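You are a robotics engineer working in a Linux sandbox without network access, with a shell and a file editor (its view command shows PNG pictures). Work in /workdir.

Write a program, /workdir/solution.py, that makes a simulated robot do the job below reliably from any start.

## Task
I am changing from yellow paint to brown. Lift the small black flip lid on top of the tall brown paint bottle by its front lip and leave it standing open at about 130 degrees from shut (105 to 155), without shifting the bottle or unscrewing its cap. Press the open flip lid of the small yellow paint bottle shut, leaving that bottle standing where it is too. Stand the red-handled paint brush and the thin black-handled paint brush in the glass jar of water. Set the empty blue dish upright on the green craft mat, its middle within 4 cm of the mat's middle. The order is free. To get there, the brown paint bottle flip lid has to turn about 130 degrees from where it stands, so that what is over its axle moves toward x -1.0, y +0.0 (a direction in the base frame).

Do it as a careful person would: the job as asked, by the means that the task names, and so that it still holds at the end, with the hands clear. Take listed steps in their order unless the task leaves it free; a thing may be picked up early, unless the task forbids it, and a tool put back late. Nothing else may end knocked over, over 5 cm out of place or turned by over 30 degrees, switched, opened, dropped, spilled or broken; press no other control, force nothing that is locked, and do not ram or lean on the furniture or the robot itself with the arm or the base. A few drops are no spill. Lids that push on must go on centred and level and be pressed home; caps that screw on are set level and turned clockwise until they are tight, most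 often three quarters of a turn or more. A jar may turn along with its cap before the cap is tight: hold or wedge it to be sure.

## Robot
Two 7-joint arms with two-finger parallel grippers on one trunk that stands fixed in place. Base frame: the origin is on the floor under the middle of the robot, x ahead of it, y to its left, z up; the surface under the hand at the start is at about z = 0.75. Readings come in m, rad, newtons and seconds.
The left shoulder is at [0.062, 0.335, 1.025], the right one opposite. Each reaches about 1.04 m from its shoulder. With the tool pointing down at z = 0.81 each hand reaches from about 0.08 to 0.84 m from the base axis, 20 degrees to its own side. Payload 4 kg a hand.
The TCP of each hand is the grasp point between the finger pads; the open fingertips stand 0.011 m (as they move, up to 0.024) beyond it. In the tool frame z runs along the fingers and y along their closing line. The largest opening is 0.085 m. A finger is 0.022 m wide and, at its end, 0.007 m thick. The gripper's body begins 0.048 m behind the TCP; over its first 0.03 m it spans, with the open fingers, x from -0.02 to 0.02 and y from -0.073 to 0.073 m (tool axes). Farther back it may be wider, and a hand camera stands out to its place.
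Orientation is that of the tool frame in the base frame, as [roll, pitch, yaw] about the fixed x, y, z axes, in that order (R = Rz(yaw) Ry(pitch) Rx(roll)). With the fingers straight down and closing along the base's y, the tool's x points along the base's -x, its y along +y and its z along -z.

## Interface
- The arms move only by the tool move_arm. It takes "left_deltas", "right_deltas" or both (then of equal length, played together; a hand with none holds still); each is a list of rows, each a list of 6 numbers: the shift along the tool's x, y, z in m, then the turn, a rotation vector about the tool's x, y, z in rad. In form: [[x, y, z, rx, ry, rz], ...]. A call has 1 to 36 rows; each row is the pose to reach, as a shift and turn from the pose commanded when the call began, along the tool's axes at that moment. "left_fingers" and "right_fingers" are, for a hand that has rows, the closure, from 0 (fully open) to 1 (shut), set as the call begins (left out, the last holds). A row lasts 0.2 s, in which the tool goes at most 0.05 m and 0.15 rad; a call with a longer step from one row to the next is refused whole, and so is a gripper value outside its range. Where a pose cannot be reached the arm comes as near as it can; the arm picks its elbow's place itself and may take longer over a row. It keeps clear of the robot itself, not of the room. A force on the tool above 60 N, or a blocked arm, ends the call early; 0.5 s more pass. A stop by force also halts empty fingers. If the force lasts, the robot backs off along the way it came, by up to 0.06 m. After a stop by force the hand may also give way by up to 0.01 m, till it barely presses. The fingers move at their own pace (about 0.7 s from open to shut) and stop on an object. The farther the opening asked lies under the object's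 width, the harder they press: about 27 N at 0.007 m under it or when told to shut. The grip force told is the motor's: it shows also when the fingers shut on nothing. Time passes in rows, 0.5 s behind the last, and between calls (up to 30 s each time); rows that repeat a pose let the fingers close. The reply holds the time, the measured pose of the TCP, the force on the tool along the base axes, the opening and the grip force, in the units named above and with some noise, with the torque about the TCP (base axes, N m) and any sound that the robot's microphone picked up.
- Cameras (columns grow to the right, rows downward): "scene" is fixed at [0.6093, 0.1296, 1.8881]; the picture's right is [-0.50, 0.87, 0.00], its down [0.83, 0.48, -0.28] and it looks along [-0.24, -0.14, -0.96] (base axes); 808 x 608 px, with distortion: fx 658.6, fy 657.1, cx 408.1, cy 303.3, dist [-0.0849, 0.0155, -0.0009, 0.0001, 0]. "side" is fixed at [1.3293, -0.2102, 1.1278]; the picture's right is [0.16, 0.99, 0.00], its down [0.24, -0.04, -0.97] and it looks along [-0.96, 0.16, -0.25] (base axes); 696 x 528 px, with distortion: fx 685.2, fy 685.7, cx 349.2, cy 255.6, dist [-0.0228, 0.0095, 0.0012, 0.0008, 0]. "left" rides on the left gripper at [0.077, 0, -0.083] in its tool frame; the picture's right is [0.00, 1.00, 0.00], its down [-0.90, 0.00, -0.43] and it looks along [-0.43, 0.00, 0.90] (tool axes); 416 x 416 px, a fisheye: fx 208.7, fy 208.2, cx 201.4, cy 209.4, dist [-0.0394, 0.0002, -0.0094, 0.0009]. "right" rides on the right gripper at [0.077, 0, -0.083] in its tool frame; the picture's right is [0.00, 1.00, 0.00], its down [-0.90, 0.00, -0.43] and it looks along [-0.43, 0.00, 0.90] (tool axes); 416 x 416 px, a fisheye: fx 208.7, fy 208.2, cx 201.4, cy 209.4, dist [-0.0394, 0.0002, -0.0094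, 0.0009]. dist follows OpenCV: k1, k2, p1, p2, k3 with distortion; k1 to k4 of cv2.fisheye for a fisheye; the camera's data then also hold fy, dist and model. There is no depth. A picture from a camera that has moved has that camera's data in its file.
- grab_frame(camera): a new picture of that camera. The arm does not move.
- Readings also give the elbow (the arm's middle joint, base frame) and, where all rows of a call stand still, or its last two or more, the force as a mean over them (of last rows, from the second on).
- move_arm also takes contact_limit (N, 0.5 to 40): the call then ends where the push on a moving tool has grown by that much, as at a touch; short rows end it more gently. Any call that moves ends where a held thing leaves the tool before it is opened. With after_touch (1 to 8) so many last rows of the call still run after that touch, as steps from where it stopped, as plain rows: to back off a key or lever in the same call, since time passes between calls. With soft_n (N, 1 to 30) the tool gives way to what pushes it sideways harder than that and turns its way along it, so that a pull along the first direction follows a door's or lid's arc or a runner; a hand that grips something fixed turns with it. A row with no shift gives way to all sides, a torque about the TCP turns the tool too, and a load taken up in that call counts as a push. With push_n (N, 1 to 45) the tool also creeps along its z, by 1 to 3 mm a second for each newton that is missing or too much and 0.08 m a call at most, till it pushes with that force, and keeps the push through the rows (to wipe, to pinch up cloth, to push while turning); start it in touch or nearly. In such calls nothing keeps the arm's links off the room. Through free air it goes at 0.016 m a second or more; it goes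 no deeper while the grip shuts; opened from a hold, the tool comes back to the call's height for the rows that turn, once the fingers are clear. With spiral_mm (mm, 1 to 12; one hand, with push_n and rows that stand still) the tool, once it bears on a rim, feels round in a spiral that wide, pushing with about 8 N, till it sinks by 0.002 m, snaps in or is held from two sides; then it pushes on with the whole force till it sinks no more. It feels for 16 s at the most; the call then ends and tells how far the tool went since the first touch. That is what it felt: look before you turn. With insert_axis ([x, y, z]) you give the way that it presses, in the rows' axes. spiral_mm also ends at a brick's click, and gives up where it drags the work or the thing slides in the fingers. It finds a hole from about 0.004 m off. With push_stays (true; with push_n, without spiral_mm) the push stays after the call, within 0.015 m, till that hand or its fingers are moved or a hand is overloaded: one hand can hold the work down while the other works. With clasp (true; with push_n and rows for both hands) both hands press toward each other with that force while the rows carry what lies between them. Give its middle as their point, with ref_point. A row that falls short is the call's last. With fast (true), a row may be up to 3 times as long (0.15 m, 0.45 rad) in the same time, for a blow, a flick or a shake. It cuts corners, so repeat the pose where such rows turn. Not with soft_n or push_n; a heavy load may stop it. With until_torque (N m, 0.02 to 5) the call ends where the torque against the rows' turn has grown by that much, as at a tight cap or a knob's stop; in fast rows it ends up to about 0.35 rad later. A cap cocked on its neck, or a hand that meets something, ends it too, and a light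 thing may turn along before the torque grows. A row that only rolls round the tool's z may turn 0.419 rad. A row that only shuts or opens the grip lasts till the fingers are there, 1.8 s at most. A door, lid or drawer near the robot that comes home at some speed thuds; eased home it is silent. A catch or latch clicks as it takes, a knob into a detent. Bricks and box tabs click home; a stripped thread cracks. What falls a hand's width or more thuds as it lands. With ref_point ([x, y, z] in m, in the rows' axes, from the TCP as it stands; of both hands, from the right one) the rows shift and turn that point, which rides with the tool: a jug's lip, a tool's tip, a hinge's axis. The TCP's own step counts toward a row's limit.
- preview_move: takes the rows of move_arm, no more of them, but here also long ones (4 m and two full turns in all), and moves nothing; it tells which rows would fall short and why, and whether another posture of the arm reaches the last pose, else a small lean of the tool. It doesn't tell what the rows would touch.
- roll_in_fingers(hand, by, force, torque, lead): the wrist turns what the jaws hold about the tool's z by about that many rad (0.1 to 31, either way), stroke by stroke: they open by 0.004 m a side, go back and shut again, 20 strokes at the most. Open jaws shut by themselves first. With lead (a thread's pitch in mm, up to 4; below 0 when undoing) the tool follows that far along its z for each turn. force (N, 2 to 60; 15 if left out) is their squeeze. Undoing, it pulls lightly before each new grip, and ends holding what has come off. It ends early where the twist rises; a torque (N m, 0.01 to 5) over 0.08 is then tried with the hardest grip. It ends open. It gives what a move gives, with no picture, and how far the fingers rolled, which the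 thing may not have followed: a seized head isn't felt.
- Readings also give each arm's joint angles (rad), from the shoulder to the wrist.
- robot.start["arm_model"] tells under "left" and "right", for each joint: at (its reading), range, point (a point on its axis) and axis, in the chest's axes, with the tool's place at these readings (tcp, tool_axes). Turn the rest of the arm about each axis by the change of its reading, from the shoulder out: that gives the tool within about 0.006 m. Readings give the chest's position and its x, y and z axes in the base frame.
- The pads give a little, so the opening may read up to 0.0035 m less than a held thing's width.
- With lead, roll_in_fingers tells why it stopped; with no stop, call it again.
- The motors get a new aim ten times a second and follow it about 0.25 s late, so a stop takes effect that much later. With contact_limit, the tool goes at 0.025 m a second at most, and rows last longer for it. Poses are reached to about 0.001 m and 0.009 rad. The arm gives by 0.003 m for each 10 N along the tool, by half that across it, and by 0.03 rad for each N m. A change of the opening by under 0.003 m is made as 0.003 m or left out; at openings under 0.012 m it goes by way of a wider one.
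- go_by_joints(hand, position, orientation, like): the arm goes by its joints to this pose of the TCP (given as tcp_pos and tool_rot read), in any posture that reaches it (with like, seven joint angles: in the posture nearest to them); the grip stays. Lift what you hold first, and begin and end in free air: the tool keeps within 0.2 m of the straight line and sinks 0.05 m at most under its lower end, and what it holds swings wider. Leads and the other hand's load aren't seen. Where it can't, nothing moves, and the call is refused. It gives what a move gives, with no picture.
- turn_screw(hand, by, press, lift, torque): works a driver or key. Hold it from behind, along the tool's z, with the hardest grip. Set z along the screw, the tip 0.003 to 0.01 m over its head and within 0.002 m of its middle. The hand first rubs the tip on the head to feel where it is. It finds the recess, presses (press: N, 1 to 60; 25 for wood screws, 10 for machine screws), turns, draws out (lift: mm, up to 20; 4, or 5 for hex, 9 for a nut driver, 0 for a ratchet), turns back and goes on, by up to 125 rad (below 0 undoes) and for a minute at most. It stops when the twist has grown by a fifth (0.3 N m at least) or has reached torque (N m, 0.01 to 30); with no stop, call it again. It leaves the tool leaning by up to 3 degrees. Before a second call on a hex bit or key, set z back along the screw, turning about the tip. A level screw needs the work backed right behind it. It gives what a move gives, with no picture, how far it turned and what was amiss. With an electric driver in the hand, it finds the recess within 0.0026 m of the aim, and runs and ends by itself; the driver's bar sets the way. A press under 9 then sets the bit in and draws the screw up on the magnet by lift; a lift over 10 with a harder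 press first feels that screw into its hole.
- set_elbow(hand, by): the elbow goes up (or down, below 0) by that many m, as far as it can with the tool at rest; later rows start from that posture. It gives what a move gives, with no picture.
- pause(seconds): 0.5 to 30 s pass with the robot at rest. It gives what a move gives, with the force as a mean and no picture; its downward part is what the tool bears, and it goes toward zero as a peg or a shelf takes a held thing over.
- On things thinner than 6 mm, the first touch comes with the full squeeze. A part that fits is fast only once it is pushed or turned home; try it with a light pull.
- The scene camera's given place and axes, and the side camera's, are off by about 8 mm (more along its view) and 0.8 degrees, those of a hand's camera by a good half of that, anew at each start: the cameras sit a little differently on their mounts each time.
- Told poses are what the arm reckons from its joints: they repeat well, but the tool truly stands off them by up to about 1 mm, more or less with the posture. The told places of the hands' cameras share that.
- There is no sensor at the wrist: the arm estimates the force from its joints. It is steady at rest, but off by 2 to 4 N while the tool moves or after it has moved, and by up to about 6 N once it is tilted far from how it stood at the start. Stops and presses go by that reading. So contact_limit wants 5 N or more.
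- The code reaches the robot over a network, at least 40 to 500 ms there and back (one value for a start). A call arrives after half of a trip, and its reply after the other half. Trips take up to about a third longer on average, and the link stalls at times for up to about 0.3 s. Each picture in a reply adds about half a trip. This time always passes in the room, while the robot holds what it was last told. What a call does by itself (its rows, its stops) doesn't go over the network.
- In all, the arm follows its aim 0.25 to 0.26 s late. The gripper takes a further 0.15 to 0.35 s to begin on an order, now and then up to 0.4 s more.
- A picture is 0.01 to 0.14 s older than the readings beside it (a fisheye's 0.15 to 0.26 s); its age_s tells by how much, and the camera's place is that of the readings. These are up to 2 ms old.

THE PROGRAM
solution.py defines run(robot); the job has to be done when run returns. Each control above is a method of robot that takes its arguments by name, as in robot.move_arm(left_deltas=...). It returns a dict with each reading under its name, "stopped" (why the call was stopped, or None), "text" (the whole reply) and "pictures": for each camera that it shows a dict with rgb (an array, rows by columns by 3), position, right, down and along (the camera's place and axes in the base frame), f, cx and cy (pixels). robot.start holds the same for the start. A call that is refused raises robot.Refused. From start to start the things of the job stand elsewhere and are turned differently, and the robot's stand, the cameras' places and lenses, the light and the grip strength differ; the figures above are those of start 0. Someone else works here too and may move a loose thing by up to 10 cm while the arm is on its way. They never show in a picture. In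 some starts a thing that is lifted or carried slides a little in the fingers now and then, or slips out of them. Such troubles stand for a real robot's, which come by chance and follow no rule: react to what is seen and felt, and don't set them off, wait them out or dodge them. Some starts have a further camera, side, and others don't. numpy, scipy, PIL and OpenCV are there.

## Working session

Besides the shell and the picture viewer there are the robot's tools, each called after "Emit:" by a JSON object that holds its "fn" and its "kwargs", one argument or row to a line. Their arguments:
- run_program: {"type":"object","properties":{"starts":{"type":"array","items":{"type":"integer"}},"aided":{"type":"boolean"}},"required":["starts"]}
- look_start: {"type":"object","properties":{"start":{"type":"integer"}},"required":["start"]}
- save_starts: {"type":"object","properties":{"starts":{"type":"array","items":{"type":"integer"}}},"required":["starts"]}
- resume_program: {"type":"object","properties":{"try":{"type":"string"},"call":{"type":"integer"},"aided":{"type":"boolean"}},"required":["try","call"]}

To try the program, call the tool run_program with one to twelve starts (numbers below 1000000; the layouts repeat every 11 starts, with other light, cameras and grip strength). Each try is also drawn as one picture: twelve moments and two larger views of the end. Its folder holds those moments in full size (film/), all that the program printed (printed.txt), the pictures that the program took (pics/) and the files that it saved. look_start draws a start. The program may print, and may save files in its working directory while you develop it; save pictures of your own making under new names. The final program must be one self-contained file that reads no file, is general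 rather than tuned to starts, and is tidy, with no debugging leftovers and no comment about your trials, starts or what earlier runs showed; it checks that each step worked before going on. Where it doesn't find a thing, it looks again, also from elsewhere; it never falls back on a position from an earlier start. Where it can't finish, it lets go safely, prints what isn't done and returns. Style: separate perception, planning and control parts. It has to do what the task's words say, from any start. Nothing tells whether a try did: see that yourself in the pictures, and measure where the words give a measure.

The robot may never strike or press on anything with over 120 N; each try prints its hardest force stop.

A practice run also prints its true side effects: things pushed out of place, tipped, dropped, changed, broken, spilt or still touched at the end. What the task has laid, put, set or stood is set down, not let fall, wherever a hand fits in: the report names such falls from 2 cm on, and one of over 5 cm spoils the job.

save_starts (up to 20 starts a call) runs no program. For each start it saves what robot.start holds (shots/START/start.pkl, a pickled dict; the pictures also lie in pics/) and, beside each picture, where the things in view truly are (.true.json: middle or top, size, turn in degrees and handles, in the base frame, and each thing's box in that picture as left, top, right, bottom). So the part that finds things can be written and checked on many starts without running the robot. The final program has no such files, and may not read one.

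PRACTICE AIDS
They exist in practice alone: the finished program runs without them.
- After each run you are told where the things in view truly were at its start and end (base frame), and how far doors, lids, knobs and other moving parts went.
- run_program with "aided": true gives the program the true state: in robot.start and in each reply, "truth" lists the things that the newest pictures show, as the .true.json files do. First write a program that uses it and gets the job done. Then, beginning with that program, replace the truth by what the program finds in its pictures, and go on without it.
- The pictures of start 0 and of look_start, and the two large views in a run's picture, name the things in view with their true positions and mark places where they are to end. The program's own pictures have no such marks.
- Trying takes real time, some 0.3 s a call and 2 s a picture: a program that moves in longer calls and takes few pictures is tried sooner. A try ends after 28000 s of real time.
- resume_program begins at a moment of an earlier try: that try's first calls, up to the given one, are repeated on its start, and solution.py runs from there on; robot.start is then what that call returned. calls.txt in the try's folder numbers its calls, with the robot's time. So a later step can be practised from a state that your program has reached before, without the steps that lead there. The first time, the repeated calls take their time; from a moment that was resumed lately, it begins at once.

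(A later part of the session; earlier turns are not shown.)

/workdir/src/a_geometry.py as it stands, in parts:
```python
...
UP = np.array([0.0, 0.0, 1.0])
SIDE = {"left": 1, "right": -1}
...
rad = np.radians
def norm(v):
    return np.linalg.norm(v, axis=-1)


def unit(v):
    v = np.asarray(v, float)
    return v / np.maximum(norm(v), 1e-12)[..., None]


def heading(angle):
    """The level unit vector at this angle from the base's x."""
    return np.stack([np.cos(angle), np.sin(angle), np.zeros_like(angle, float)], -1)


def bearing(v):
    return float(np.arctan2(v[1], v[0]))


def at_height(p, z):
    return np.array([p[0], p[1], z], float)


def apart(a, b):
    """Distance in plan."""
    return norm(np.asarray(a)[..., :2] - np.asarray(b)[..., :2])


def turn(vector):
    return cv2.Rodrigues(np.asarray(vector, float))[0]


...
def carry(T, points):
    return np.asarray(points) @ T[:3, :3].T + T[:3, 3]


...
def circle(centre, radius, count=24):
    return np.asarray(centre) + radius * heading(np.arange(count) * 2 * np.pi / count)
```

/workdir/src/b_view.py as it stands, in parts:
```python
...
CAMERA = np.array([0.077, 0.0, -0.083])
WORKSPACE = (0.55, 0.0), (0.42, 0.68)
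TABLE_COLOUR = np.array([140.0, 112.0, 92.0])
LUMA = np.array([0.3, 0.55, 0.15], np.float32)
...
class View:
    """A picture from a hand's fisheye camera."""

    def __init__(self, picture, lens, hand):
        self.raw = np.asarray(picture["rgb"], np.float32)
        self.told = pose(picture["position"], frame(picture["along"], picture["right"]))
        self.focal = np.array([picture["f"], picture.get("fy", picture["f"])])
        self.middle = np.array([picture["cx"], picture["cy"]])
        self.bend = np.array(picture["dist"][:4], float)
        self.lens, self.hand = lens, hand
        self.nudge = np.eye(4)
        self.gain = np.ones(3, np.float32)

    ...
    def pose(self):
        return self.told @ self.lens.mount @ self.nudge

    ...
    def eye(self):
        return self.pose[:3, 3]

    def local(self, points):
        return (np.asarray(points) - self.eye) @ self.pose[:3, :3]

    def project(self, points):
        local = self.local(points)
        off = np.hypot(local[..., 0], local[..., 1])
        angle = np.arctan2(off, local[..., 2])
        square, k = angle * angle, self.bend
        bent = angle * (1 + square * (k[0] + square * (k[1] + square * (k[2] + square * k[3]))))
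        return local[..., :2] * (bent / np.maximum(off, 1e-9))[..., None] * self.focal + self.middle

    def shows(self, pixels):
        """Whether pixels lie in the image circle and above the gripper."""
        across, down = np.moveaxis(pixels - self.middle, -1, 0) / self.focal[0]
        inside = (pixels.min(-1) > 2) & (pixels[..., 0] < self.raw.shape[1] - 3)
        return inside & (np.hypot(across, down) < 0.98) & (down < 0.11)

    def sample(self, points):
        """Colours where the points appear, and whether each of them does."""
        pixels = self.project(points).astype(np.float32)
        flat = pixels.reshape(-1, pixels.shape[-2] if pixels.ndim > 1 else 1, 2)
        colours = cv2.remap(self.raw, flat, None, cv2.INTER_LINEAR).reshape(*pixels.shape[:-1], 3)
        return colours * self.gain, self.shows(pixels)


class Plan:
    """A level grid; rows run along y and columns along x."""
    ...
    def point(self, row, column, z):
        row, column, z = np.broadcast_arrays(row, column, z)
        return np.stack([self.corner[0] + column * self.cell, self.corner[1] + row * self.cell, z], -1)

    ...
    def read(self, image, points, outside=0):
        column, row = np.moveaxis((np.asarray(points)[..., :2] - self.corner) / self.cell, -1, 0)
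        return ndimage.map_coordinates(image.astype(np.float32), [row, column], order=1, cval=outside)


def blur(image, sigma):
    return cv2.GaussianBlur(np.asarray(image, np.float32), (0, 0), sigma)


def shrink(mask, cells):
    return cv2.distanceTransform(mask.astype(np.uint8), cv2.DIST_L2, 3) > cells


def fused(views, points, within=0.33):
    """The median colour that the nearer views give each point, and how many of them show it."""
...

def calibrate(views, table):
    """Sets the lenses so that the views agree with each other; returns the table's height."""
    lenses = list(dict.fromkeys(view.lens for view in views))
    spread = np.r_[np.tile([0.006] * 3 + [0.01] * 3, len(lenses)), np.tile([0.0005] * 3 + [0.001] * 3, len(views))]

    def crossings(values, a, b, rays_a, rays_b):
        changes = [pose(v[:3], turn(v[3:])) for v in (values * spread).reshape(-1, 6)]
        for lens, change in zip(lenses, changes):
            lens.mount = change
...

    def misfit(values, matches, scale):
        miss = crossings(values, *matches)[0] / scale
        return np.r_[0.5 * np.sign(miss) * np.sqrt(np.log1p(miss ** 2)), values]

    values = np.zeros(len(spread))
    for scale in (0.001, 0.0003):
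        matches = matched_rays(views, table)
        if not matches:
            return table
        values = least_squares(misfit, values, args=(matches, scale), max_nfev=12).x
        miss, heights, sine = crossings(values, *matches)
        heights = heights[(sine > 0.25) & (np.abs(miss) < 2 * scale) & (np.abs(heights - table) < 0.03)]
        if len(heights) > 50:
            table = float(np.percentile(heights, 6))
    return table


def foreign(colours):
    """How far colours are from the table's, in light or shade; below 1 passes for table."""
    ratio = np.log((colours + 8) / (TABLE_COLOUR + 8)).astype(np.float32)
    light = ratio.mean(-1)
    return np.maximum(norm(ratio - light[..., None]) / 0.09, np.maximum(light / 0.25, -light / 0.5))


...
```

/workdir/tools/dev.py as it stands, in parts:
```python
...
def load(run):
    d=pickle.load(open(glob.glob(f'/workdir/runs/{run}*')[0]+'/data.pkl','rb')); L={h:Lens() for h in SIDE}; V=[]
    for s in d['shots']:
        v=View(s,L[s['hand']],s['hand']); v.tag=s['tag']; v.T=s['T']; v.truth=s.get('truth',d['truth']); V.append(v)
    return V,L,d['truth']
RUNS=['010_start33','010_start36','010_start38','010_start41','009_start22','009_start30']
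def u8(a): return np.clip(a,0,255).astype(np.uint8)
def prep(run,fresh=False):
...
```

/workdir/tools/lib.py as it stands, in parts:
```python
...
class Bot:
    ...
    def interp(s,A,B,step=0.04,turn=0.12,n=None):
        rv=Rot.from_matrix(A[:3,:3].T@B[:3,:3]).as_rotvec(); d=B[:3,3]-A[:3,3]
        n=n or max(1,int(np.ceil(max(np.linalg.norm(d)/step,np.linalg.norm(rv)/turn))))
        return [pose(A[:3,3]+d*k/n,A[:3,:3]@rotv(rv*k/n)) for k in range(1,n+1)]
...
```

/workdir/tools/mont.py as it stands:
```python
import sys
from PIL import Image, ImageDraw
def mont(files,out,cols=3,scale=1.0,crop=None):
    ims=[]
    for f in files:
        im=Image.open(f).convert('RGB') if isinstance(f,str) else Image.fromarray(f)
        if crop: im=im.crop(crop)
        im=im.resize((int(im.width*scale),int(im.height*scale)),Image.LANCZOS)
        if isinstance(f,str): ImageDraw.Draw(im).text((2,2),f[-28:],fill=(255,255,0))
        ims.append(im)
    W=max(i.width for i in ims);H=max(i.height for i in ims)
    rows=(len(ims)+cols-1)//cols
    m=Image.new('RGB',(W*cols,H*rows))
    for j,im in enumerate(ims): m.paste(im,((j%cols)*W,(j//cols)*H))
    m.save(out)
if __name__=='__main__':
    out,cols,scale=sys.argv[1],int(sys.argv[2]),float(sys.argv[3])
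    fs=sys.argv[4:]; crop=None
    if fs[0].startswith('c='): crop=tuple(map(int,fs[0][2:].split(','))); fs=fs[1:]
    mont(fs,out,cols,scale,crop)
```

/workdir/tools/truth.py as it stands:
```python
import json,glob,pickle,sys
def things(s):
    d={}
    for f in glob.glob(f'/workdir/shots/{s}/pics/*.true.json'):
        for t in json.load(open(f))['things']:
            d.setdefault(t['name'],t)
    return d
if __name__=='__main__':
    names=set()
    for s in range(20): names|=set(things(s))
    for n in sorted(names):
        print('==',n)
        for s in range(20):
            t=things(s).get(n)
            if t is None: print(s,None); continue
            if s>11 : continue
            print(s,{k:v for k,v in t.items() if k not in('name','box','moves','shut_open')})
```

View /workdir/view/m.png

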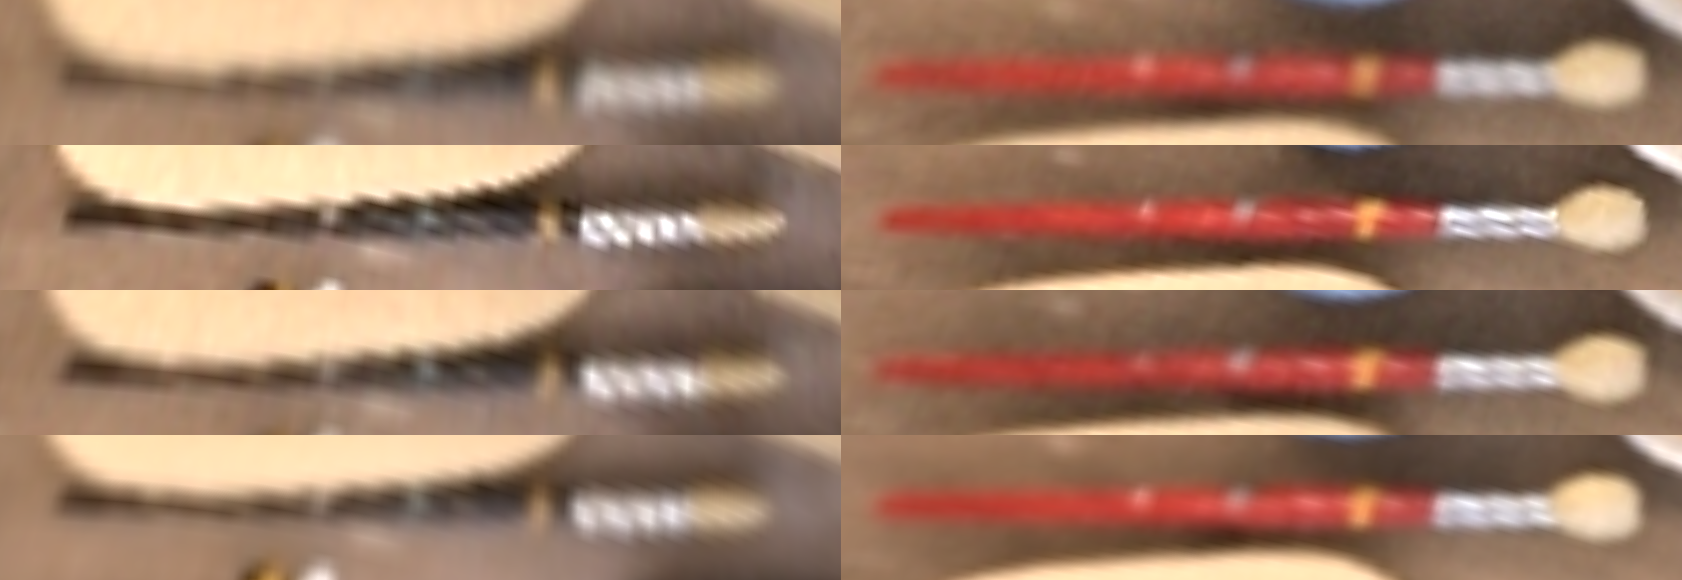

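```bash
cd /workdir; cat >> src/b_view.py <<'E'
def standing_heights(views, mosaic):
    """The height of whatever stands on the table, on the tall side, by carving with the views' outlines."""
    flat, unlike, coloured, seen = np.log(mosaic.colours + 20), [], [], []
    for view in views:
        colours, shown = view.sample(mosaic.floor)
        unlike.append(np.minimum(norm(blur(np.log(colours + 20) - flat, 0.8)) / 0.3, 1))
        coloured.append(ramp(foreign(colours), 0.6, 1.0))
        seen.append(shown & (apart(mosaic.floor, view.eye) < 0.55))
    unlike, seen = np.array(unlike), np.array(seen)
    near = seen & np.array([apart(mosaic.floor, view.eye) < 0.4 for view in views])
    raised = ramp(blur((unlike * near).sum(0) / np.maximum(near.sum(0), 1), 2), 0.42, 0.54)
    blocked = np.maximum(ramp(unlike, 0.5, 0.9), raised * (foreign(mosaic.colours) > 1)) * coloured
    layers = np.stack([blocked * seen, seen], -1).astype(np.float32)
    plan, levels, shares = Plan(*WORKSPACE, 0.004), np.arange(0.006, 0.18, 0.006), []
    for level in levels:
        points, total = plan.points(mosaic.table + level), 0
        for view, layer in zip(views, layers):
            height = view.eye[2] - mosaic.table
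            behind = view.eye[:2] + (points[..., :2] - view.eye[:2]) * (height - 0.002) / (height - level)
            cells = ((behind - mosaic.plan.corner) / mosaic.plan.cell).astype(np.float32)
            total = total + cv2.remap(layer, cells, None, cv2.INTER_LINEAR)
        shares.append(total[..., 0] / np.maximum(total[..., 1], 3))
    support = np.cumsum(np.array(shares) - 0.75, 0)
    heights = np.where(support.max(0) > 0.3, levels[support.argmax(0)], 0)
    return plan, ndimage.median_filter(heights, 3)


E
python3 - <<'E'
s=open('src/b_view.py').read()
s=s.replace('''def shrink(''','''def ramp(value, zero, one):
    return np.clip((value - zero) / (one - zero), 0, 1)


def shrink(''')
open('src/b_view.py','w').write(s)
E
cat > src/b_wfind.py <<'E'
def log_ratio(colours, a, b):
    return np.log((colours[..., a] + 8) / (colours[..., b] + 8))


def blackness(colours):
    return ramp(colours @ LUMA, 105, 65) * ramp(np.abs(log_ratio(colours, 0, 2)), 0.75, 0.25)


def yellowness(colours):
    return ramp(log_ratio(colours, 0, 2), 0.55, 0.8) * ramp(colours @ LUMA, 80, 120)


def pinkness(colours):
    return ramp(log_ratio(colours, 0, 1) - log_ratio(colours, 1, 2), 0.04, 0.12) * ramp(colours @ LUMA, 90, 125)


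def blueness(colours):
    return ramp(log_ratio(colours, 2, 0), -0.15, 0.25)


def deep_blueness(colours):
    return blueness(colours) * ramp(log_ratio(colours, 2, 1), 0.11, 0.18)


def greenness(colours):
    return ramp(log_ratio(colours, 1, 0), 0.25, 0.45) * ramp(log_ratio(colours, 1, 2), -0.02, 0.05) * ramp(
        log_ratio(colours, 1, 2), 0.35, 0.25)


def lightness(colours):
    return np.log(colours @ LUMA + 10)


def darkness(colours):
    return -lightness(colours)


def redness(colours):
    return log_ratio(colours, 0, 1)


def agreed(views, points, likeness):
    """The mean likeness that the nearer views give each point."""
    total = count = 0
    for view in views:
        colours, seen = view.sample(points)
        seen &= apart(points, view.eye) < 1.3 * (view.eye[2] - points[..., 2])
        total, count = total + likeness(colours) * seen, count + seen
    return total / np.maximum(count, min(3, len(views)))


def ring_mean(image, plan, inner, outer):
    """For each cell, the image's mean between two distances from it."""
    reach = int(outer / plan.cell) + 2
    distance = np.hypot(*np.mgrid[-reach:reach + 1, -reach:reach + 1])
    kernel = np.clip(np.minimum(distance - inner / plan.cell, outer / plan.cell - distance) + 0.5, 0, 1)
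    return cv2.filter2D(image.astype(np.float32), -1, kernel / kernel.sum(), borderType=cv2.BORDER_CONSTANT)


def peak(score, plan, z):
    row, column = np.unravel_index(score.argmax(), score.shape)
    return plan.point(row, column, z), float(score[row, column])


def climb(score, steps):
    """The changes, about as large as these steps, that make the score highest."""
    simplex = np.vstack([np.zeros(len(steps)), np.eye(len(steps))])
    options = dict(initial_simplex=simplex, xatol=0.03, fatol=np.inf, maxfev=100 * len(steps))
    return minimize(lambda x: -score(x * steps), simplex[0], method="Nelder-Mead", options=options).x * steps


class Outlines:
    """Scores the outline of convex solids against a colour in several views."""

    SIZE = 256

    def __init__(self, views, centre, reach, likeness):
        self.crops = []
        for view in views:
            middle = view.project(centre)
            if view.shows(middle):
                scale = 2 * reach / norm(centre - view.eye) * view.focal[0] / self.SIZE
                corner = middle - scale * self.SIZE / 2
                pixels = (corner + scale * np.indices((self.SIZE,) * 2)[::-1].transpose(1, 2, 0)).astype(np.float32)
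                colours = cv2.remap(view.raw, pixels, None, cv2.INTER_LINEAR) * view.gain
                vote = ((2 * likeness(colours) - 1) * view.shows(pixels)).astype(np.float32)
                self.crops.append((view, corner, scale, vote))

    def measure(self, solids):
        """For each view, the votes inside the outline and its area."""
        out = []
        for view, corner, scale, vote in self.crops:
            mask = np.zeros(vote.shape, np.uint8)
            for solid in solids:
                hull = cv2.convexHull(np.round((view.project(solid) - corner) / scale * 16).astype(np.int32))
                cv2.fillConvexPoly(mask, hull, 1, cv2.LINE_8, 4)
            area = cv2.countNonZero(mask)
            out.append((cv2.mean(vote, mask)[0] * area, max(area, 1)))
        return np.reshape(out, (-1, 2))

    def score(self, solids):
        return self.measure(solids)[:, 0].sum()

    def shares(self, solids):
        votes, areas = self.measure(solids).T
        return (votes / areas + 1) / 2


@dataclass(frozen=True)
class Dish:
    foot: np.ndarray
    RADIUS, FOOT_RADIUS, HEIGHT = 0.036, 0.024, 0.029

    def solids(self):
        return [np.vstack([circle(self.foot, self.FOOT_RADIUS), circle(self.foot + UP * self.HEIGHT, self.RADIUS)])]


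def find_dish(views, table, centre, reach):
    plan = Plan(centre, reach, 0.002)
    points = plan.points(table + 0.8 * Dish.HEIGHT)
    inside = ring_mean(agreed(views, points, deep_blueness), plan, -1, 0.03)
    spot, score = peak(inside - ring_mean(agreed(views, points, blueness), plan, 0.042, 0.05), plan, table)
    if score < 0.4:
        return None
    outlines = Outlines(views, spot + UP * 0.02, 0.06, blueness)
    change = climb(lambda d: outlines.score(Dish(spot + [*d, 0]).solids()), np.full(2, 0.003))
    return Dish(spot + [*change, 0])


@dataclass(frozen=True)
class Jar:
    foot: np.ndarray
    RADIUS, MOUTH, HEIGHT = 0.035, 0.029, 0.095

    @property
    def mouth(self):
        return self.foot + UP * self.HEIGHT

    def solids(self):
        return [np.vstack([circle(self.foot, self.RADIUS), circle(self.mouth, self.RADIUS)])]


def find_jar(views, table, centre, reach):
    """The glass shows by its rim: a thin dark ring that the views agree on at the jar's height."""
    plan, arcs = Plan(centre, reach, 0.0015), []
    points = plan.points(table + Jar.HEIGHT - 0.002)
    shade = blur(darkness(fused(views, points, 0.3)[0]), 0.6)

    def moved(by):
        shift = np.float32([[1, 0, by[0] / plan.cell], [0, 1, by[1] / plan.cell]])
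        return cv2.warpAffine(shade, shift, plan.shape[::-1], borderMode=cv2.BORDER_REPLICATE)

    for way in circle(np.zeros(3), 1.0, 36):
        inner, rim, outer = (moved(way * radius) for radius in (0.0285, 0.0325, 0.0365))
        arcs.append(np.tanh((rim - np.maximum(inner, outer)) / 0.08))
    spot, score = peak(np.mean(arcs, 0), plan, table)
    find_jar.score = score, np.max(np.mean(arcs, 0) * (apart(points, spot) > 0.015))
    return Jar(spot) if score > 0.3 else None


@dataclass(frozen=True)
class Mat:
    foot: np.ndarray
    SIZE = 0.216, 0.166


def find_mat(views, table, centre, reach):
    """Fits the mat's rectangle to the green, so that a covered part doesn't move its middle."""
    plan = Plan(centre, reach, 0.003)
    green = greenness(fused(views, plan.points(table + 0.002), 0.4)[0]).astype(np.float32)
    offsets, best = Plan((0, 0), 0.15, plan.cell).points(0.0), (None, 0.0)
    for angle in rad(np.arange(0, 180, 3)):
        inside = (np.abs(offsets @ turn([0, 0, angle]))[..., :2] < np.divide(Mat.SIZE, 2)).all(-1)
        score = cv2.filter2D(green, -1, inside / inside.sum(), borderType=cv2.BORDER_CONSTANT)
        best = max(best, peak(score, plan, table), key=lambda found: found[1])
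    find_mat.score = best[1]
    return Mat(best[0]) if best[1] > 0.4 else None


@dataclass(frozen=True)
class Bottle:
    """A paint bottle; front is the bearing of its shut lid's lip, and swing how far the lid stands open."""
    radius: float
    shoulder: float
    cap_radius: float
    cap_top: float
    hinge: float
    colour: object
    foot: np.ndarray = None
    front: float = 0.0
    swing: float = 0.0
    LID, LIP = 0.005, 0.0022

    @property
    def pivot(self):
        return self.foot + UP * self.cap_top - heading(self.front) * self.hinge

    def on_lid(self, points, swing):
        """Points given from the pivot of the shut lid (ahead, left, up), once it has swung open so far."""
        return carry(pose(self.pivot, turn([0, 0, self.front]) @ turn([0, -swing, 0])), points)

    def top(self):
        cap = [circle(self.foot + UP * (self.cap_top - drop), self.cap_radius) for drop in (0, 0.014)]
        lid = [circle([self.hinge, 0, rise], self.cap_radius) for rise in (0, self.LID)]
        lip = itertools.product((self.hinge, self.hinge + self.cap_radius + self.LIP), (-0.005, 0.005), (0.002, 0.004))
        return [np.vstack(cap), self.on_lid(np.vstack(lid), self.swing), self.on_lid(list(lip), self.swing)]

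    def solids(self):
        return [np.vstack([circle(self.foot + UP * z, self.radius) for z in (0, self.shoulder)])] + self.top()


BROWN = Bottle(radius=0.026, shoulder=0.126, cap_radius=0.0132, cap_top=0.146, hinge=0.0143, colour=pinkness)
YELLOW = Bottle(radius=0.017, shoulder=0.072, cap_radius=0.012, cap_top=0.092, hinge=0.0123, colour=yellowness)


def find_bottle(kind, views, table, centre, reach):
    """A black cap at the bottle's height, over a shoulder of its colour."""
    plan = Plan(centre, reach, 0.002)
    black = agreed(views, plan.points(table + kind.cap_top), blackness)
    cap = ring_mean(black, plan, -1, 0.8 * kind.cap_radius) - ring_mean(black, plan, 0.022, 0.03)
    body = agreed(views, plan.points(table + kind.shoulder), kind.colour)
    body = ring_mean(body, plan, kind.cap_radius, kind.radius)
    spot, score = peak(cap * ramp(body, 0, 0.3), plan, table)
    find_bottle.score = score, np.max(cap * ramp(body, 0, 0.3) * (apart(plan.points(0), spot) > 0.025))
    return replace(kind, foot=spot) if score > 0.3 else None


def fit_lid(bottle, views, fronts):
    """The bottle with its place, its lid's bearing (near one of fronts) and its swing fitted to close views."""
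    outlines = Outlines(views, bottle.foot + UP * bottle.cap_top, 0.045, blackness)
    plain = outlines.shares(bottle.top()[:1]) > 0.6
    outlines.crops = list(itertools.compress(outlines.crops, plain))
    if len(outlines.crops) < 2:
        return None

    def changed(start, d):
        return replace(start, foot=start.foot + d[:3], front=start.front + d[3], swing=abs(start.swing + d[4]))

    def refined(start):
        steps = np.array([0.001, 0.001, 0.001, 0.15, 0.15])
        return changed(start, climb(lambda d: outlines.score(changed(start, d).top()), steps))

    def best(options):
        return max(options, key=lambda option: outlines.score(option.top()))

    swings = rad(np.arange(0, 180, 15))
    for _ in range(2):
        bottle = refined(best(replace(bottle, front=front, swing=swing) for front in fronts for swing in swings))
    return bottle


@dataclass(frozen=True)
class Brush:
    """A paint brush; axis runs from the bristles' tip to the handle's end."""
    name: str
    length: float
    head: float
    thick: float
    thin: float
    colour: object
    tip: np.ndarray = None
    axis: np.ndarray = None

    def at(self, along):
        return self.tip + np.multiply.outer(along, self.axis)

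    def radius(self, along):
        return np.interp(along, [self.head + 0.02, self.length], [self.thick / 2, self.thin / 2])

    def moved(self, T):
        return replace(self, tip=carry(T, self.tip), axis=T[:3, :3] @ self.axis)


RED = Brush("red", length=0.19, head=0.05, thick=0.010, thin=0.005, colour=redness)
BLACK = Brush("black", length=0.18, head=0.05, thick=0.0075, thin=0.0035, colour=darkness)


def ridge(middle, one_side, other_side):
    return np.tanh((middle - np.maximum(one_side, other_side)) / 0.2)


def brush_marks(brush, view, along):
    """How much each place along the brush stands out from both its sides as it should, and whether it shows."""
    spine = brush.at(along)
    aside = unit(np.cross(brush.axis, spine - view.eye))
    wide = brush.radius(along) + np.where(along < 0.02, 0.007, 0.003)
    colours, seen = view.sample(spine + np.multiply.outer([0, -0.35, 0.35, -1, 1], aside * wide[:, None]))
    value = np.where(along < brush.head, lightness(colours), brush.colour(colours))
    return ridge(value[:3].mean(0), value[3], value[4]), seen.all(0)


def brush_score(brush, views):
    along = np.arange(0.002, brush.length, 0.002)
    return np.mean([np.mean(marks * seen) for marks, seen in (brush_marks(brush, view, along) for view in views)])


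def find_brush(kind, views, table, centre, reach, rise=0.004):
    """A lying brush: a thin bar of the handle's colour that runs on into a light head."""
    plan = Plan(centre, reach, 0.0015)
    colours = fused(views, plan.points(table + rise))[0]
    layers = blur(np.dstack([kind.colour(colours), lightness(colours)]), 0.7)
    side, (handle, head) = int(np.hypot(*plan.shape)), np.round(np.array([kind.length - kind.head, kind.head]) / plan.cell)
    flank, found = int(round((kind.thick / 2 + 0.003) / plan.cell)), []
    for angle in rad(np.arange(0, 180, 2)):
        R = turn([0, 0, angle])[:2, :2]
        warp = np.column_stack([R, np.array(plan.shape[::-1]) / 2 - R @ [side / 2, side / 2]])
        turned = cv2.warpAffine(layers, warp, (side, side), flags=cv2.INTER_LINEAR | cv2.WARP_INVERSE_MAP,
                                borderMode=cv2.BORDER_REPLICATE)
        marks = ridge(turned, np.roll(turned, flank, 0), np.roll(turned, -flank, 0))
        bars = [cv2.blur(marks[..., i], (int(size), 1)) for i, size in enumerate((handle, head))]
        for way in (1, -1):
            score = np.roll(bars[0], -way * int((handle + head) / 2), 1) * (0.25 + np.maximum(bars[1], 0))
            row, column = np.unravel_index(score.argmax(), score.shape)
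            x, y = warp @ [column - way * head / 2, row, 1]
            found.append((score[row, column], replace(kind, tip=plan.point(y, x, table + rise), axis=way * heading(angle))))
    score, brush = max(found, key=lambda option: option[0])
    find_brush.score = score, max([s for s, b in found if apart(b.at(0.09), brush.at(0.09)) > 0.03] or [0])
    return brush if score > 0.2 else None


def fit_brush(brush, views):
    """A lying brush fitted closely to the views; one view leaves its height as it is."""
    aside = unit(np.cross(UP, brush.axis))

    def changed(d):
        rises = d[3:] if len(d) > 3 else (0, 0)
        tip = brush.tip + aside * d[0] + brush.axis * d[2] + UP * rises[0]
        end = brush.at(brush.length + d[2]) + aside * d[1] + UP * rises[1]
        return replace(brush, tip=tip, axis=unit(end - tip))

    steps = np.array([0.0015, 0.0015, 0.003] + [0.003, 0.003] * (len(views) > 1))
    return changed(climb(lambda d: brush_score(changed(d), views), steps))


E
cat > /tmp/t.py <<'E'
exec(open('/workdir/tools/dev.py').read())
def e(p,t): return None if p is None else ((np.array(p)-t)[:2]*1000).round(1).tolist()
r2=lambda x:np.round(x,2).tolist()
for run in RUNS:
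    V,S,M,tr,tb=prep(run); T=_things(int(run[9:])%11); T={**tr,**T}; C=lambda n:np.array(T[n]['centre']); t0=time.time(); print(run)
    d=find_dish(S,tb,*WORKSPACE); j=find_jar(S,tb,*WORKSPACE); m=find_mat(S,tb,*WORKSPACE)
    print('  dish',e(d and d.foot,C('blue mixing dish')),'jar',e(j and j.foot,C('brush water jar')),r2(find_jar.score),'mat',e(m and m.foot,C('green craft mat')),r2(find_mat.score),'%.1fs'%(time.time()-t0))
    for k,n,tag in((BROWN,'brown paint bottle cap','brown paint bottle'),(YELLOW,'yellow paint bottle cap','yellow paint bottle cap')):
        t0=time.time(); b=find_bottle(k,S,tb,*WORKSPACE); f=b and fit_lid(b,[v for v in V if v.tag==tag],rad(np.arange(0,360,15)))
        print('  ',n[:6],e(b and b.foot,C(n)),r2(find_bottle.score),f and (e(f.foot,C(n)),'z%.4f'%f.foot[2],r2(np.degrees([f.front,f.swing]))),'%.1fs'%(time.time()-t0))
    for k,n,i in((RED,'flat paint brush',1),(BLACK,'round paint brush',0)):
        t0=time.time(); b=find_brush(k,S,tb,*WORKSPACE); sc=find_brush.score; low=[v for v in V if 'low' in v.tag]; low=low[i if run[2]=='0' else 1-i]
        f=b and fit_brush(b,[low]); g=b and fit_brush(b,[v for v in S if v.hand=='right'])
        print('  ',k.name,r2(sc),*[(e(x.at(k.length/2),C(n)),round(np.degrees(bearing(x.axis)),1)) for x in(b,f,g) if x],g and (r2(brush_score(f,[low])),r2([g.tip[2]*100,g.at(k.length)[2]*100])),'%.1fs'%(time.time()-t0))
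E
python3 /tmp/t.py
```

```text
010_start33
  dish [-0.0, 0.9] jar None [0.13, 0.08] mat [0.0, -1.0] 0.81 5.3s
   brown  [3.0, 3.0] [0.84, 0.21] ([-1.2, 1.5], 'z0.7527', [0.31, 0.16]) 2.6s
   yellow [0.0, -0.0] [0.74, 0.12] ([-0.1, -0.1], 'z0.7533', [10.57, 99.76]) 2.3s
   red [1.0399999618530273, 0.4099999964237213] ([0.3, 0.0], np.float64(-90.0)) ([1.1, -2.4], np.float64(-90.1)) ([0.4, -1.2], np.float64(-89.9)) (0.949999988079071, [75.74, 75.34]) 4.5s
   black [0.7200000286102295, 0.38999998569488525] ([0.8, -1.0], np.float64(-90.0)) ([2.1, 0.0], np.float64(-89.8)) ([-0.6, -1.7], np.float64(-89.3)) (0.6600000262260437, [75.75, 75.61]) 4.2s
010_start36
  dish [0.6, 1.0] jar [43.0, 165.0] [0.37, 0.17] mat [-1.0, 2.0] 0.82 4.8s
   brown  [1.0, 3.0] [0.95, 0.28] ([0.1, 1.7], 'z0.7516', [183.95, 0.05]) 2.0s
   yellow [0.0, -0.0] [0.85, 0.11] ([0.3, -0.5], 'z0.7523', [9.01, 100.29]) 2.1s
   red [1.1100000143051147, 0.5699999928474426] ([0.8, 0.0], np.float64(-90.0)) ([1.1, -1.2], np.float64(-89.8)) ([0.5, -0.8], np.float64(-89.5)) (0.9399999976158142, [75.9, 75.18]) 4.4s
   black [0.8700000047683716, 0.5] ([-0.2, 0.5], np.float64(-90.0)) ([0.7, -0.7], np.float64(-90.2)) ([-1.0, -0.4], np.float64(-89.1)) (0.8299999833106995, [75.7, 75.32]) 4.4s
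010_start38
  dish [1.2, 0.8] jar None [0.2, 0.17] mat [-2.0, 2.0] 0.82 4.6s
   brown  [-1.0, -1.0] [0.94, 0.28] ([-1.0, 1.1], 'z0.7523', [-0.53, 0.05]) 2.1s
   yellow [0.0, -0.0] [0.81, 0.1] ([0.5, -0.3], 'z0.7537', [9.5, 100.36]) 2.2s
   red [1.090000033378601, 0.47999998927116394] ([1.3, 0.0], np.float64(-90.0)) ([2.2, -2.5], np.float64(-90.1)) ([1.2, -1.3], np.float64(-89.8)) (0.9599999785423279, [75.82, 75.33]) 4.1s
   black [0.8199999928474426, 0.4399999976158142] ([1.8, -1.0], np.float64(-90.0)) ([2.5, -0.7], np.float64(-89.5)) ([-0.2, -1.3], np.float64(-89.1)) (0.7799999713897705, [75.8, 75.56]) 3.8s
010_start41
  dish [0.3, -0.2] jar None [0.15, 0.14] mat [1.0, -2.0] 0.81 4.6s
   brown  [3.0, -1.0] [0.89, 0.23] ([1.1, -1.0], 'z0.7500', [183.5, 0.0]) 2.5s
   yellow [0.0, -2.0] [0.76, 0.18] ([-0.9, -2.0], 'z0.7519', [7.67, 95.09]) 2.4s
   red [1.0, 0.9399999976158142] ([-0.2, -1.0], np.float64(-90.0)) ([0.5, -2.6], np.float64(-90.1)) ([0.2, -2.7], np.float64(-90.1)) (0.9200000166893005, [75.74, 75.26]) 4.2s
   black [1.100000023841858, 0.7699999809265137] ([64.8, -444.0], np.float64(-88.0)) ([64.8, -444.0], np.float64(-88.0)) ([65.0, -442.6], np.float64(-90.6)) (0.0, [73.53, 75.39]) 3.8s
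009_start22
  dish [0.5, 0.3] jar [99.5, 153.5] [0.58, 0.24] mat [0.0, -1.0] 0.82 4.4s
   brown  [-1.0, 1.0] [0.97, 0.34] ([0.3, 0.7], 'z0.7501', [0.35, 0.16]) 2.2s
   yellow [-2.0, -0.0] [0.77, 0.37] ([-2.5, 1.7], 'z0.7482', [18.56, 95.95]) 2.4s
   red [1.1399999856948853, 0.46000000834465027] ([0.3, 0.0], np.float64(-90.0)) ([-0.0, -1.6], np.float64(-90.3)) ([-0.3, -1.8], np.float64(-89.8)) (0.949999988079071, [75.87, 75.3]) 4.3s
   black [0.6899999976158142, 0.47999998927116394] ([-0.8, -1.0], np.float64(-90.0)) ([-1.1, -2.6], np.float64(-90.0)) ([-0.4, -0.9], np.float64(-90.0)) (0.8100000023841858, [75.14, 75.2]) 3.8s
009_start30
  dish [-0.2, 0.7] jar None [0.14, 0.13] mat [1.0, 1.0] 0.82 4.2s
   brown  [5.0, 1.0] [0.8, 0.24] ([0.1, 0.3], 'z0.7510', [-0.68, 0.5]) 2.5s
   yellow [0.0, 2.0] [0.7, 0.14] ([-0.7, -1.8], 'z0.7541', [5.41, 92.21]) 2.1s
   red [1.090000033378601, 0.5299999713897705] ([-0.2, 0.5], np.float64(-90.0)) ([0.8, -1.3], np.float64(-90.5)) ([0.1, -0.8], np.float64(-89.9)) (0.9399999976158142, [75.83, 75.26]) 3.7s
   black [0.8799999952316284, 0.4300000071525574] ([-1.2, -0.5], np.float64(-90.0)) ([-0.8, -1.3], np.float64(-90.1)) ([-1.7, -1.0], np.float64(-89.4)) (0.7099999785423279, [75.74, 75.33]) 3.8s
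```

```bash
cd /workdir; cat > /tmp/t.py <<'E'
exec(open('/workdir/tools/dev.py').read())
ims=[]
for run in RUNS[:2]:
    V,S,M,tr,tb=prep(run); c=np.array(tr['brush water jar']['centre']); P=Plan(c,0.05,0.0006).points(0.844)
    for v in [v for v in V if v.hand=='right' and v.tag in('survey','brush water jar')]: ims.append(top(v.sample(P)[0]))
for run in RUNS[:2]:
    V,S,M,tr,tb=prep(run)
    for h in SIDE:
        m=np.max([v.raw*v.gain for v in S if v.hand==h],0); ims.append(cv2.resize(u8(m[215:300,90:175]),(167,167))); ims.append(cv2.resize(u8(m[215:300,230:315]),(167,167)))
mont(ims,'view/m.png',8)
E
python3 /tmp/t.py
```

```text
(no output)
```

View /workdir/view/m.png

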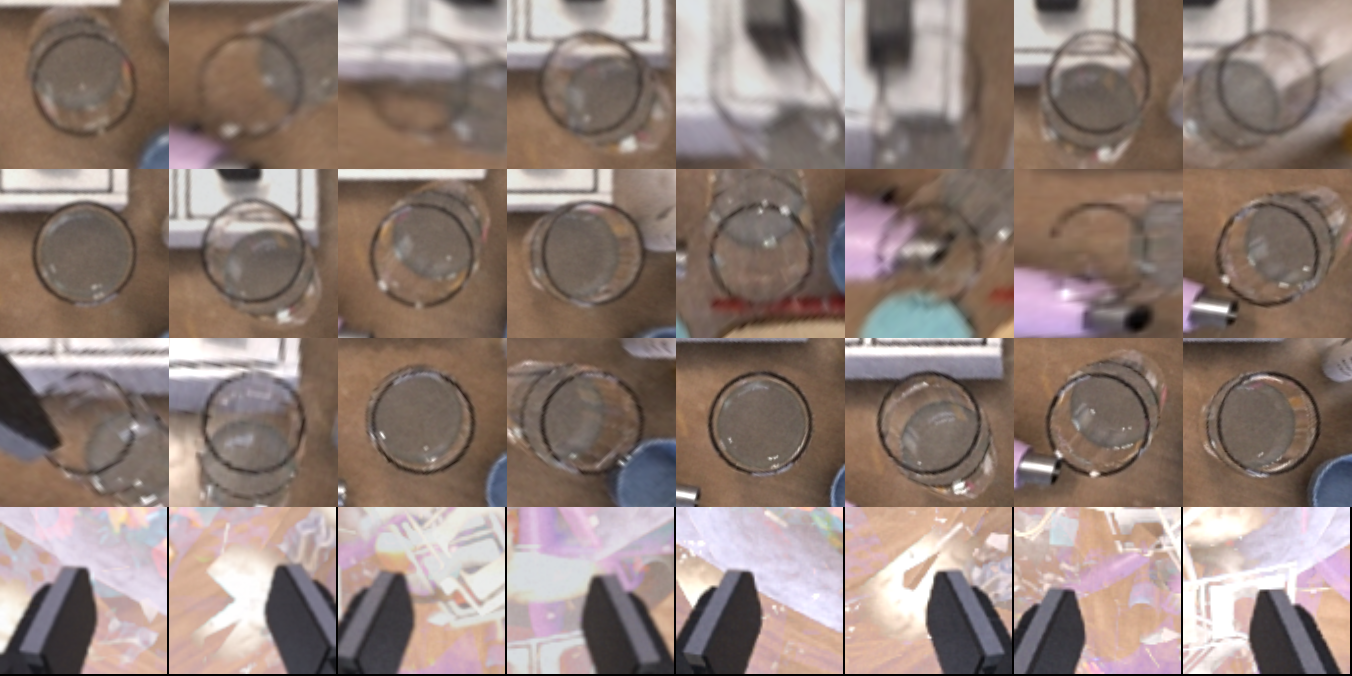

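```bash
cd /workdir; cat > /tmp/t.py <<'E'
exec(open('/workdir/tools/dev.py').read())
ims=[]
for run in RUNS:
    V,S,M,tr,tb=prep(run); out=[]
    for h in SIDE:
        x,y=np.meshgrid(np.arange(0.005,0.02,0.0003),np.arange(0.03,0.065,0.0003)); mids=[]
        for s in(1,-1):
            P=np.stack([x,s*y,0.011+0*x],-1); ls=[]
            for v in S:
                if v.hand==h: n=v.nudge; v.nudge=np.eye(4); ls.append(v.sample(carry(v.T,P))[0]@LUMA); v.nudge=n
            d=ramp(np.sort(ls,0)[-2],125,95); mids.append((d*s*y).sum()/d.sum()); top_=x[d>0.5].max()
        out.append((h,round(np.mean(mids)*1000,2),round((mids[0]-mids[1])*1000,1),round(top_*1000,1)))
    print(run,out)
    c=np.array(tr['brown paint bottle cap']['centre']); v=[v for v in V if v.tag=='brown paint bottle'][0]
    b=fit_lid(replace(BROWN,foot=at_height(c,tb)),[v for v in V if v.tag=='brown paint bottle'],[0.])
    im=u8(v.sample(Plan(b.foot,0.02,0.00015).points(b.foot[2]+0.149))[0]*1.3).copy(); cv2.circle(im,(134,134),88,(0,255,0),1); ims.append(im)
mont(ims,'view/m.png',6)
E
python3 /tmp/t.py
```

```text
010_start33 [('left', np.float64(2.57), np.float64(97.4), np.float64(5.6)), ('right', np.float64(-0.34), np.float64(94.1), np.float64(6.8))]
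010_start36 [('left', np.float64(1.04), np.float64(94.2), np.float64(5.9)), ('right', np.float64(0.29), np.float64(93.3), np.float64(7.1))]
010_start38 [('left', np.float64(0.88), np.float64(95.8), np.float64(6.2)), ('right', np.float64(0.96), np.float64(94.1), np.float64(6.8))]
010_start41 [('left', np.float64(1.19), np.float64(92.1), np.float64(8.0)), ('right', np.float64(1.32), np.float64(92.1), np.float64(7.4))]
009_start22 [('left', np.float64(0.35), np.float64(92.4), np.float64(7.1)), ('right', np.float64(4.1), np.float64(85.8), np.float64(14.0))]
009_start30 [('left', np.float64(0.64), np.float64(93.5), np.float64(6.8)), ('right', np.float64(0.98), np.float64(93.7), np.float64(7.7))]
```

View /workdir/view/m.png

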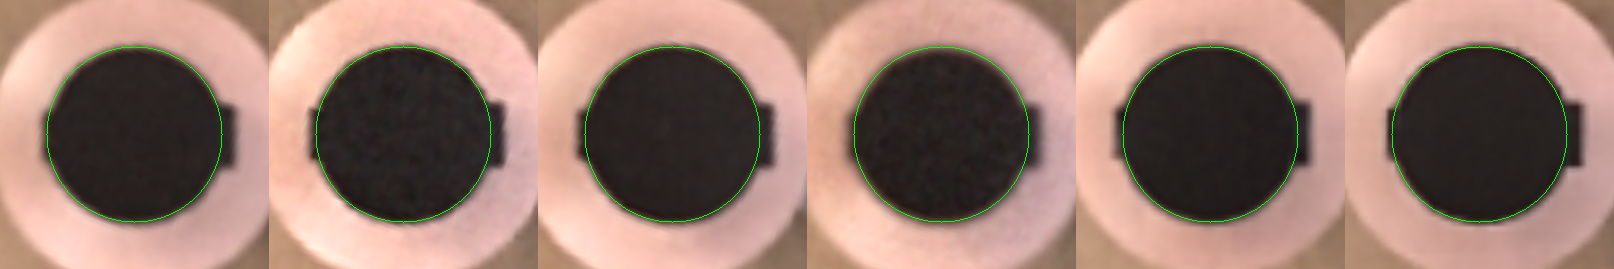

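```bash
cd /workdir; python3 - <<'E'
s=open('src/b_view.py').read()
s=s.replace('''    def __init__(self, picture, lens, hand):''','''    def __init__(self, picture, lens, tool_pose):''').replace("self.lens, self.hand = lens, hand","self.lens, self.tool = lens, tool_pose")
s=s.replace('''def calibrate(views, table):''','''def fingertip_rays(views):
    """The rays, in the camera's axes, to the ends of the open fingers: what stays dark in all of these views."""
    x, y = np.meshgrid(np.arange(0.03, -0.012, -0.0003), np.arange(0.028, 0.068, 0.0003), indexing="ij")
    first, rays = views[0], []
    light = np.sort([view.raw @ LUMA for view in views], 0)[-2]
    for side in (1, -1):
        points = carry(first.tool, np.stack([x, side * y, np.full_like(x, FINGER_END[2])], -1))
        patch = cv2.remap(light, first.project(points).astype(np.float32), None, cv2.INTER_LINEAR)
        bright = np.median(patch[:20])
        dark = ramp(patch, 0.7 * bright, 0.5 * bright)
        top = np.argmax(dark.sum(1) > 12)
        rows = slice(top, top + 10)
        across = np.average(y[rows], weights=dark[rows] + 1e-9)
        rays.append(first.local(carry(first.tool, [x[top, 0], side * across, FINGER_END[2]])))
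    return np.array(rays)


def calibrate(views, table):''')
s=s.replace('''    def misfit(values, matches, scale):
        miss = crossings(values, *matches)[0] / scale
        return np.r_[0.5 * np.sign(miss) * np.sqrt(np.log1p(miss ** 2)), values]
''','''    def finger_miss(view, rays):
        camera = np.linalg.inv(view.tool) @ view.told @ view.lens.mount
        rays = rays @ camera[:3, :3].T
        ends = camera[:3, 3] + rays * (FINGER_END[2] - camera[2, 3]) / rays[:, 2:]
        return (ends - FINGER_END * [[1, 1, 1], [1, -1, 1]])[:, :2].ravel()

    def misfit(values, matches, fingers, scale):
        miss = crossings(values, *matches)[0] / scale
        ends = np.concatenate([finger_miss(*finger) for finger in fingers]) / 0.0002
        return np.r_[0.5 * np.sign(miss) * np.sqrt(np.log1p(miss ** 2)), FW * np.arcsinh(ends / 5) * 5, values]
''').replace('''        values = least_squares(misfit, values, args=(matches, scale), max_nfev=12).x
''','''        fingers = [(own[0], fingertip_rays(own)) for own in ([v for v in views if v.lens is lens] for lens in lenses)]
        values = least_squares(misfit, values, args=(matches, fingers, scale), max_nfev=12).x
        calibrate.f = [finger_miss(*finger) for finger in fingers]
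''').replace("WORKSPACE =","FINGER_END = np.array([0.0068, 0.0468, 0.011])\nFW = 1\nWORKSPACE =",1)
open('src/b_view.py','w').write(s)
s=open('tools/dev.py').read()
s=s.replace("v=View(s,L[s['hand']],s['hand']);","v=View(s,L[s['hand']],s['T']); v.hand=s['hand'];")
open('tools/dev.py','w').write(s)
s=open('src/b_wfind.py').read()
a=s.index('    plan, arcs = Plan(centre, reach, 0.0015), []'); b=s.index('@dataclass(frozen=True)\nclass Mat')
s=s[:a]+'''    plan, total, count = Plan(centre, reach, 0.0015), 0, 0
    points = plan.points(table + Jar.HEIGHT - 0.001)
    cells = np.indices(plan.shape, np.float32)[::-1].transpose(1, 2, 0)
    for view in views:
        colours, seen = view.sample(points)
        shade, arcs = blur(darkness(colours), 0.6), 0
        for way in circle(np.zeros(3), 1 / plan.cell, 28)[:, :2].astype(np.float32):
            inner, rim, outer = (cv2.remap(shade, cells + way * (Jar.RIM + off), None, cv2.INTER_LINEAR)
                                 for off in (-0.004, 0, 0.004))
            arcs = arcs + np.tanh((rim - np.maximum(inner, outer)) / 0.1) / 28
        weight = shrink(seen, Jar.RIM / plan.cell) * ramp(apart(points, view.eye) / (view.eye[2] - points[..., 2]), 1.2, 0.5)
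        total, count = total + np.maximum(arcs, 0) * weight, count + weight
    score = total / np.maximum(count, 0.6 * min(len(views), 3))
    spot, best = peak(score, plan, table)
    find_jar.score = best, np.max(score * (apart(points, spot) > 0.015))
    return Jar(spot) if best > 0.3 else None


'''+s[b:]
s=s.replace("RADIUS, MOUTH, HEIGHT = 0.035, 0.029, 0.095","RADIUS, RIM, HEIGHT = 0.035, 0.030, 0.095")
s=s.replace('''        return [np.vstack(cap), self.on_lid(np.vstack(lid), self.swing), self.on_lid(list(lip), self.swing)]''','''        strap = itertools.product((self.hinge - self.cap_radius - 0.0007, self.hinge), (-0.004, 0.004), (0, 0.003))
        return [np.vstack(cap)] + [self.on_lid(part, self.swing) for part in (np.vstack(lid), list(lip), list(strap))]''')
s=s.replace('''    for _ in range(2):
        bottle = refined(best(replace(bottle, front=front, swing=swing) for front in fronts for swing in swings))
    return bottle''','''    for _ in range(2):
        bottle = refined(best(replace(bottle, front=front, swing=swing) for front in fronts for swing in swings))
    if len(fronts) > 1:
        about = replace(bottle, front=bottle.front + np.pi, foot=bottle.foot + heading(bottle.front) * 0.0005)
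        bottle = best([bottle, refined(about)])
    return bottle''')
s=s.replace('''    layers = blur(np.dstack([kind.colour(colours), lightness(colours)]), 0.7)
''','''    layers = blur(np.dstack([kind.colour(colours), lightness(colours), ramp(colours @ LUMA, 200, 160)]), 0.7)
''').replace('''        marks = ridge(turned, np.roll(turned, flank, 0), np.roll(turned, -flank, 0))
''','''        sides = np.roll(turned, flank, 0), np.roll(turned, -flank, 0)
        marks = ridge(turned, *sides)
        marks[..., 0] *= 0.5 + 0.5 * np.maximum(*sides)[..., 2]
''')
open('src/b_wfind.py','w').write(s)
E
cat > /tmp/t.py <<'E'
exec(open('/workdir/tools/dev.py').read())
FW=0; A=[]
for run in RUNS:
    V,L,tr=load(run); S=[v for v in V if v.tag=='survey']; calibrate(S,0.75); A+=calibrate.f; print(run,(np.array(calibrate.f)*1000).round(1).tolist())
print(np.median(A,0)*1000,np.mean(A,0)*1000)
E
python3 /tmp/t.py
```

```text
010_start33 [[-0.9, 1.7, -1.7, 1.1], [-0.9, 0.2, -1.1, -0.7]]
010_start36 [[-1.0, 0.7, -0.9, 0.4], [0.3, 0.4, 0.2, 0.6]]
010_start38 [[-1.1, 3.0, -1.1, 0.8], [-0.2, 1.2, -0.5, 0.9]]
010_start41 [[1.2, 0.3, 1.4, 1.3], [4.1, 10.1, 0.5, 0.9]]
009_start22 [[-0.5, 1.0, -0.8, 2.4], [-0.8, -1.1, -0.3, 2.5]]
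009_start30 [[-0.6, 0.2, -0.6, 1.2], [-0.4, -0.5, -0.7, 2.1]]
[-0.5362  0.5655 -0.6416  0.9799] [-0.0669  1.4436 -0.4539  1.1348]
```

```bash
cd /workdir; python3 - <<'E'
s=open('src/b_view.py').read()
a=s.index('def fingertip_rays'); b=s.index('def calibrate')
s=s[:a]+'''def fingertip_rays(views):
    """The rays, in the camera's axes, to the inner edges of the open fingertips, which stay dark in all views."""
    x, y = np.meshgrid(np.arange(-0.004, 0.003, 0.0005), np.arange(0.026, 0.058, 0.0001), indexing="ij")
    first, rays = views[0], []
    light = np.sort([view.raw @ LUMA for view in views], 0)[len(views) // 2:].mean(0)
    for side in (1, -1):
        points = carry(first.tool, np.stack([x, side * y, np.full_like(x, FINGER_END[2])], -1))
        profile = cv2.remap(light, first.project(points).astype(np.float32), None, cv2.INTER_CUBIC).mean(0)
        edge = np.argmin(ndimage.gaussian_filter1d(profile, 8, order=1))
        rays.append(first.local(carry(first.tool, [0, side * y[0, edge], FINGER_END[2]])))
    return np.array(rays)


'''+s[b:]
s=s.replace("FINGER_END = np.array([0.0068, 0.0468, 0.011])","FINGER_END = np.array([0.0, 0.0425, 0.011])").replace("return (ends - FINGER_END * [[1, 1, 1], [1, -1, 1]])[:, :2].ravel()","return ends[:, 1] - FINGER_END[1] * np.array([1, -1])")
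open('src/b_view.py','w').write(s)
E
python3 /tmp/t.py
```

```text
010_start33 [[3.0, 0.3], [1.5, -1.4]]
010_start36 [[2.4, 0.3], [1.2, 0.4]]
010_start38 [[3.8, 0.8], [1.5, -0.6]]
010_start41 [[1.2, 1.0], [0.8, 0.2]]
009_start22 [[1.3, 0.6], [0.5, 0.7]]
009_start30 [[1.6, 0.3], [1.3, 0.4]]
[1.4181 0.3787] [1.6771 0.2595]
```

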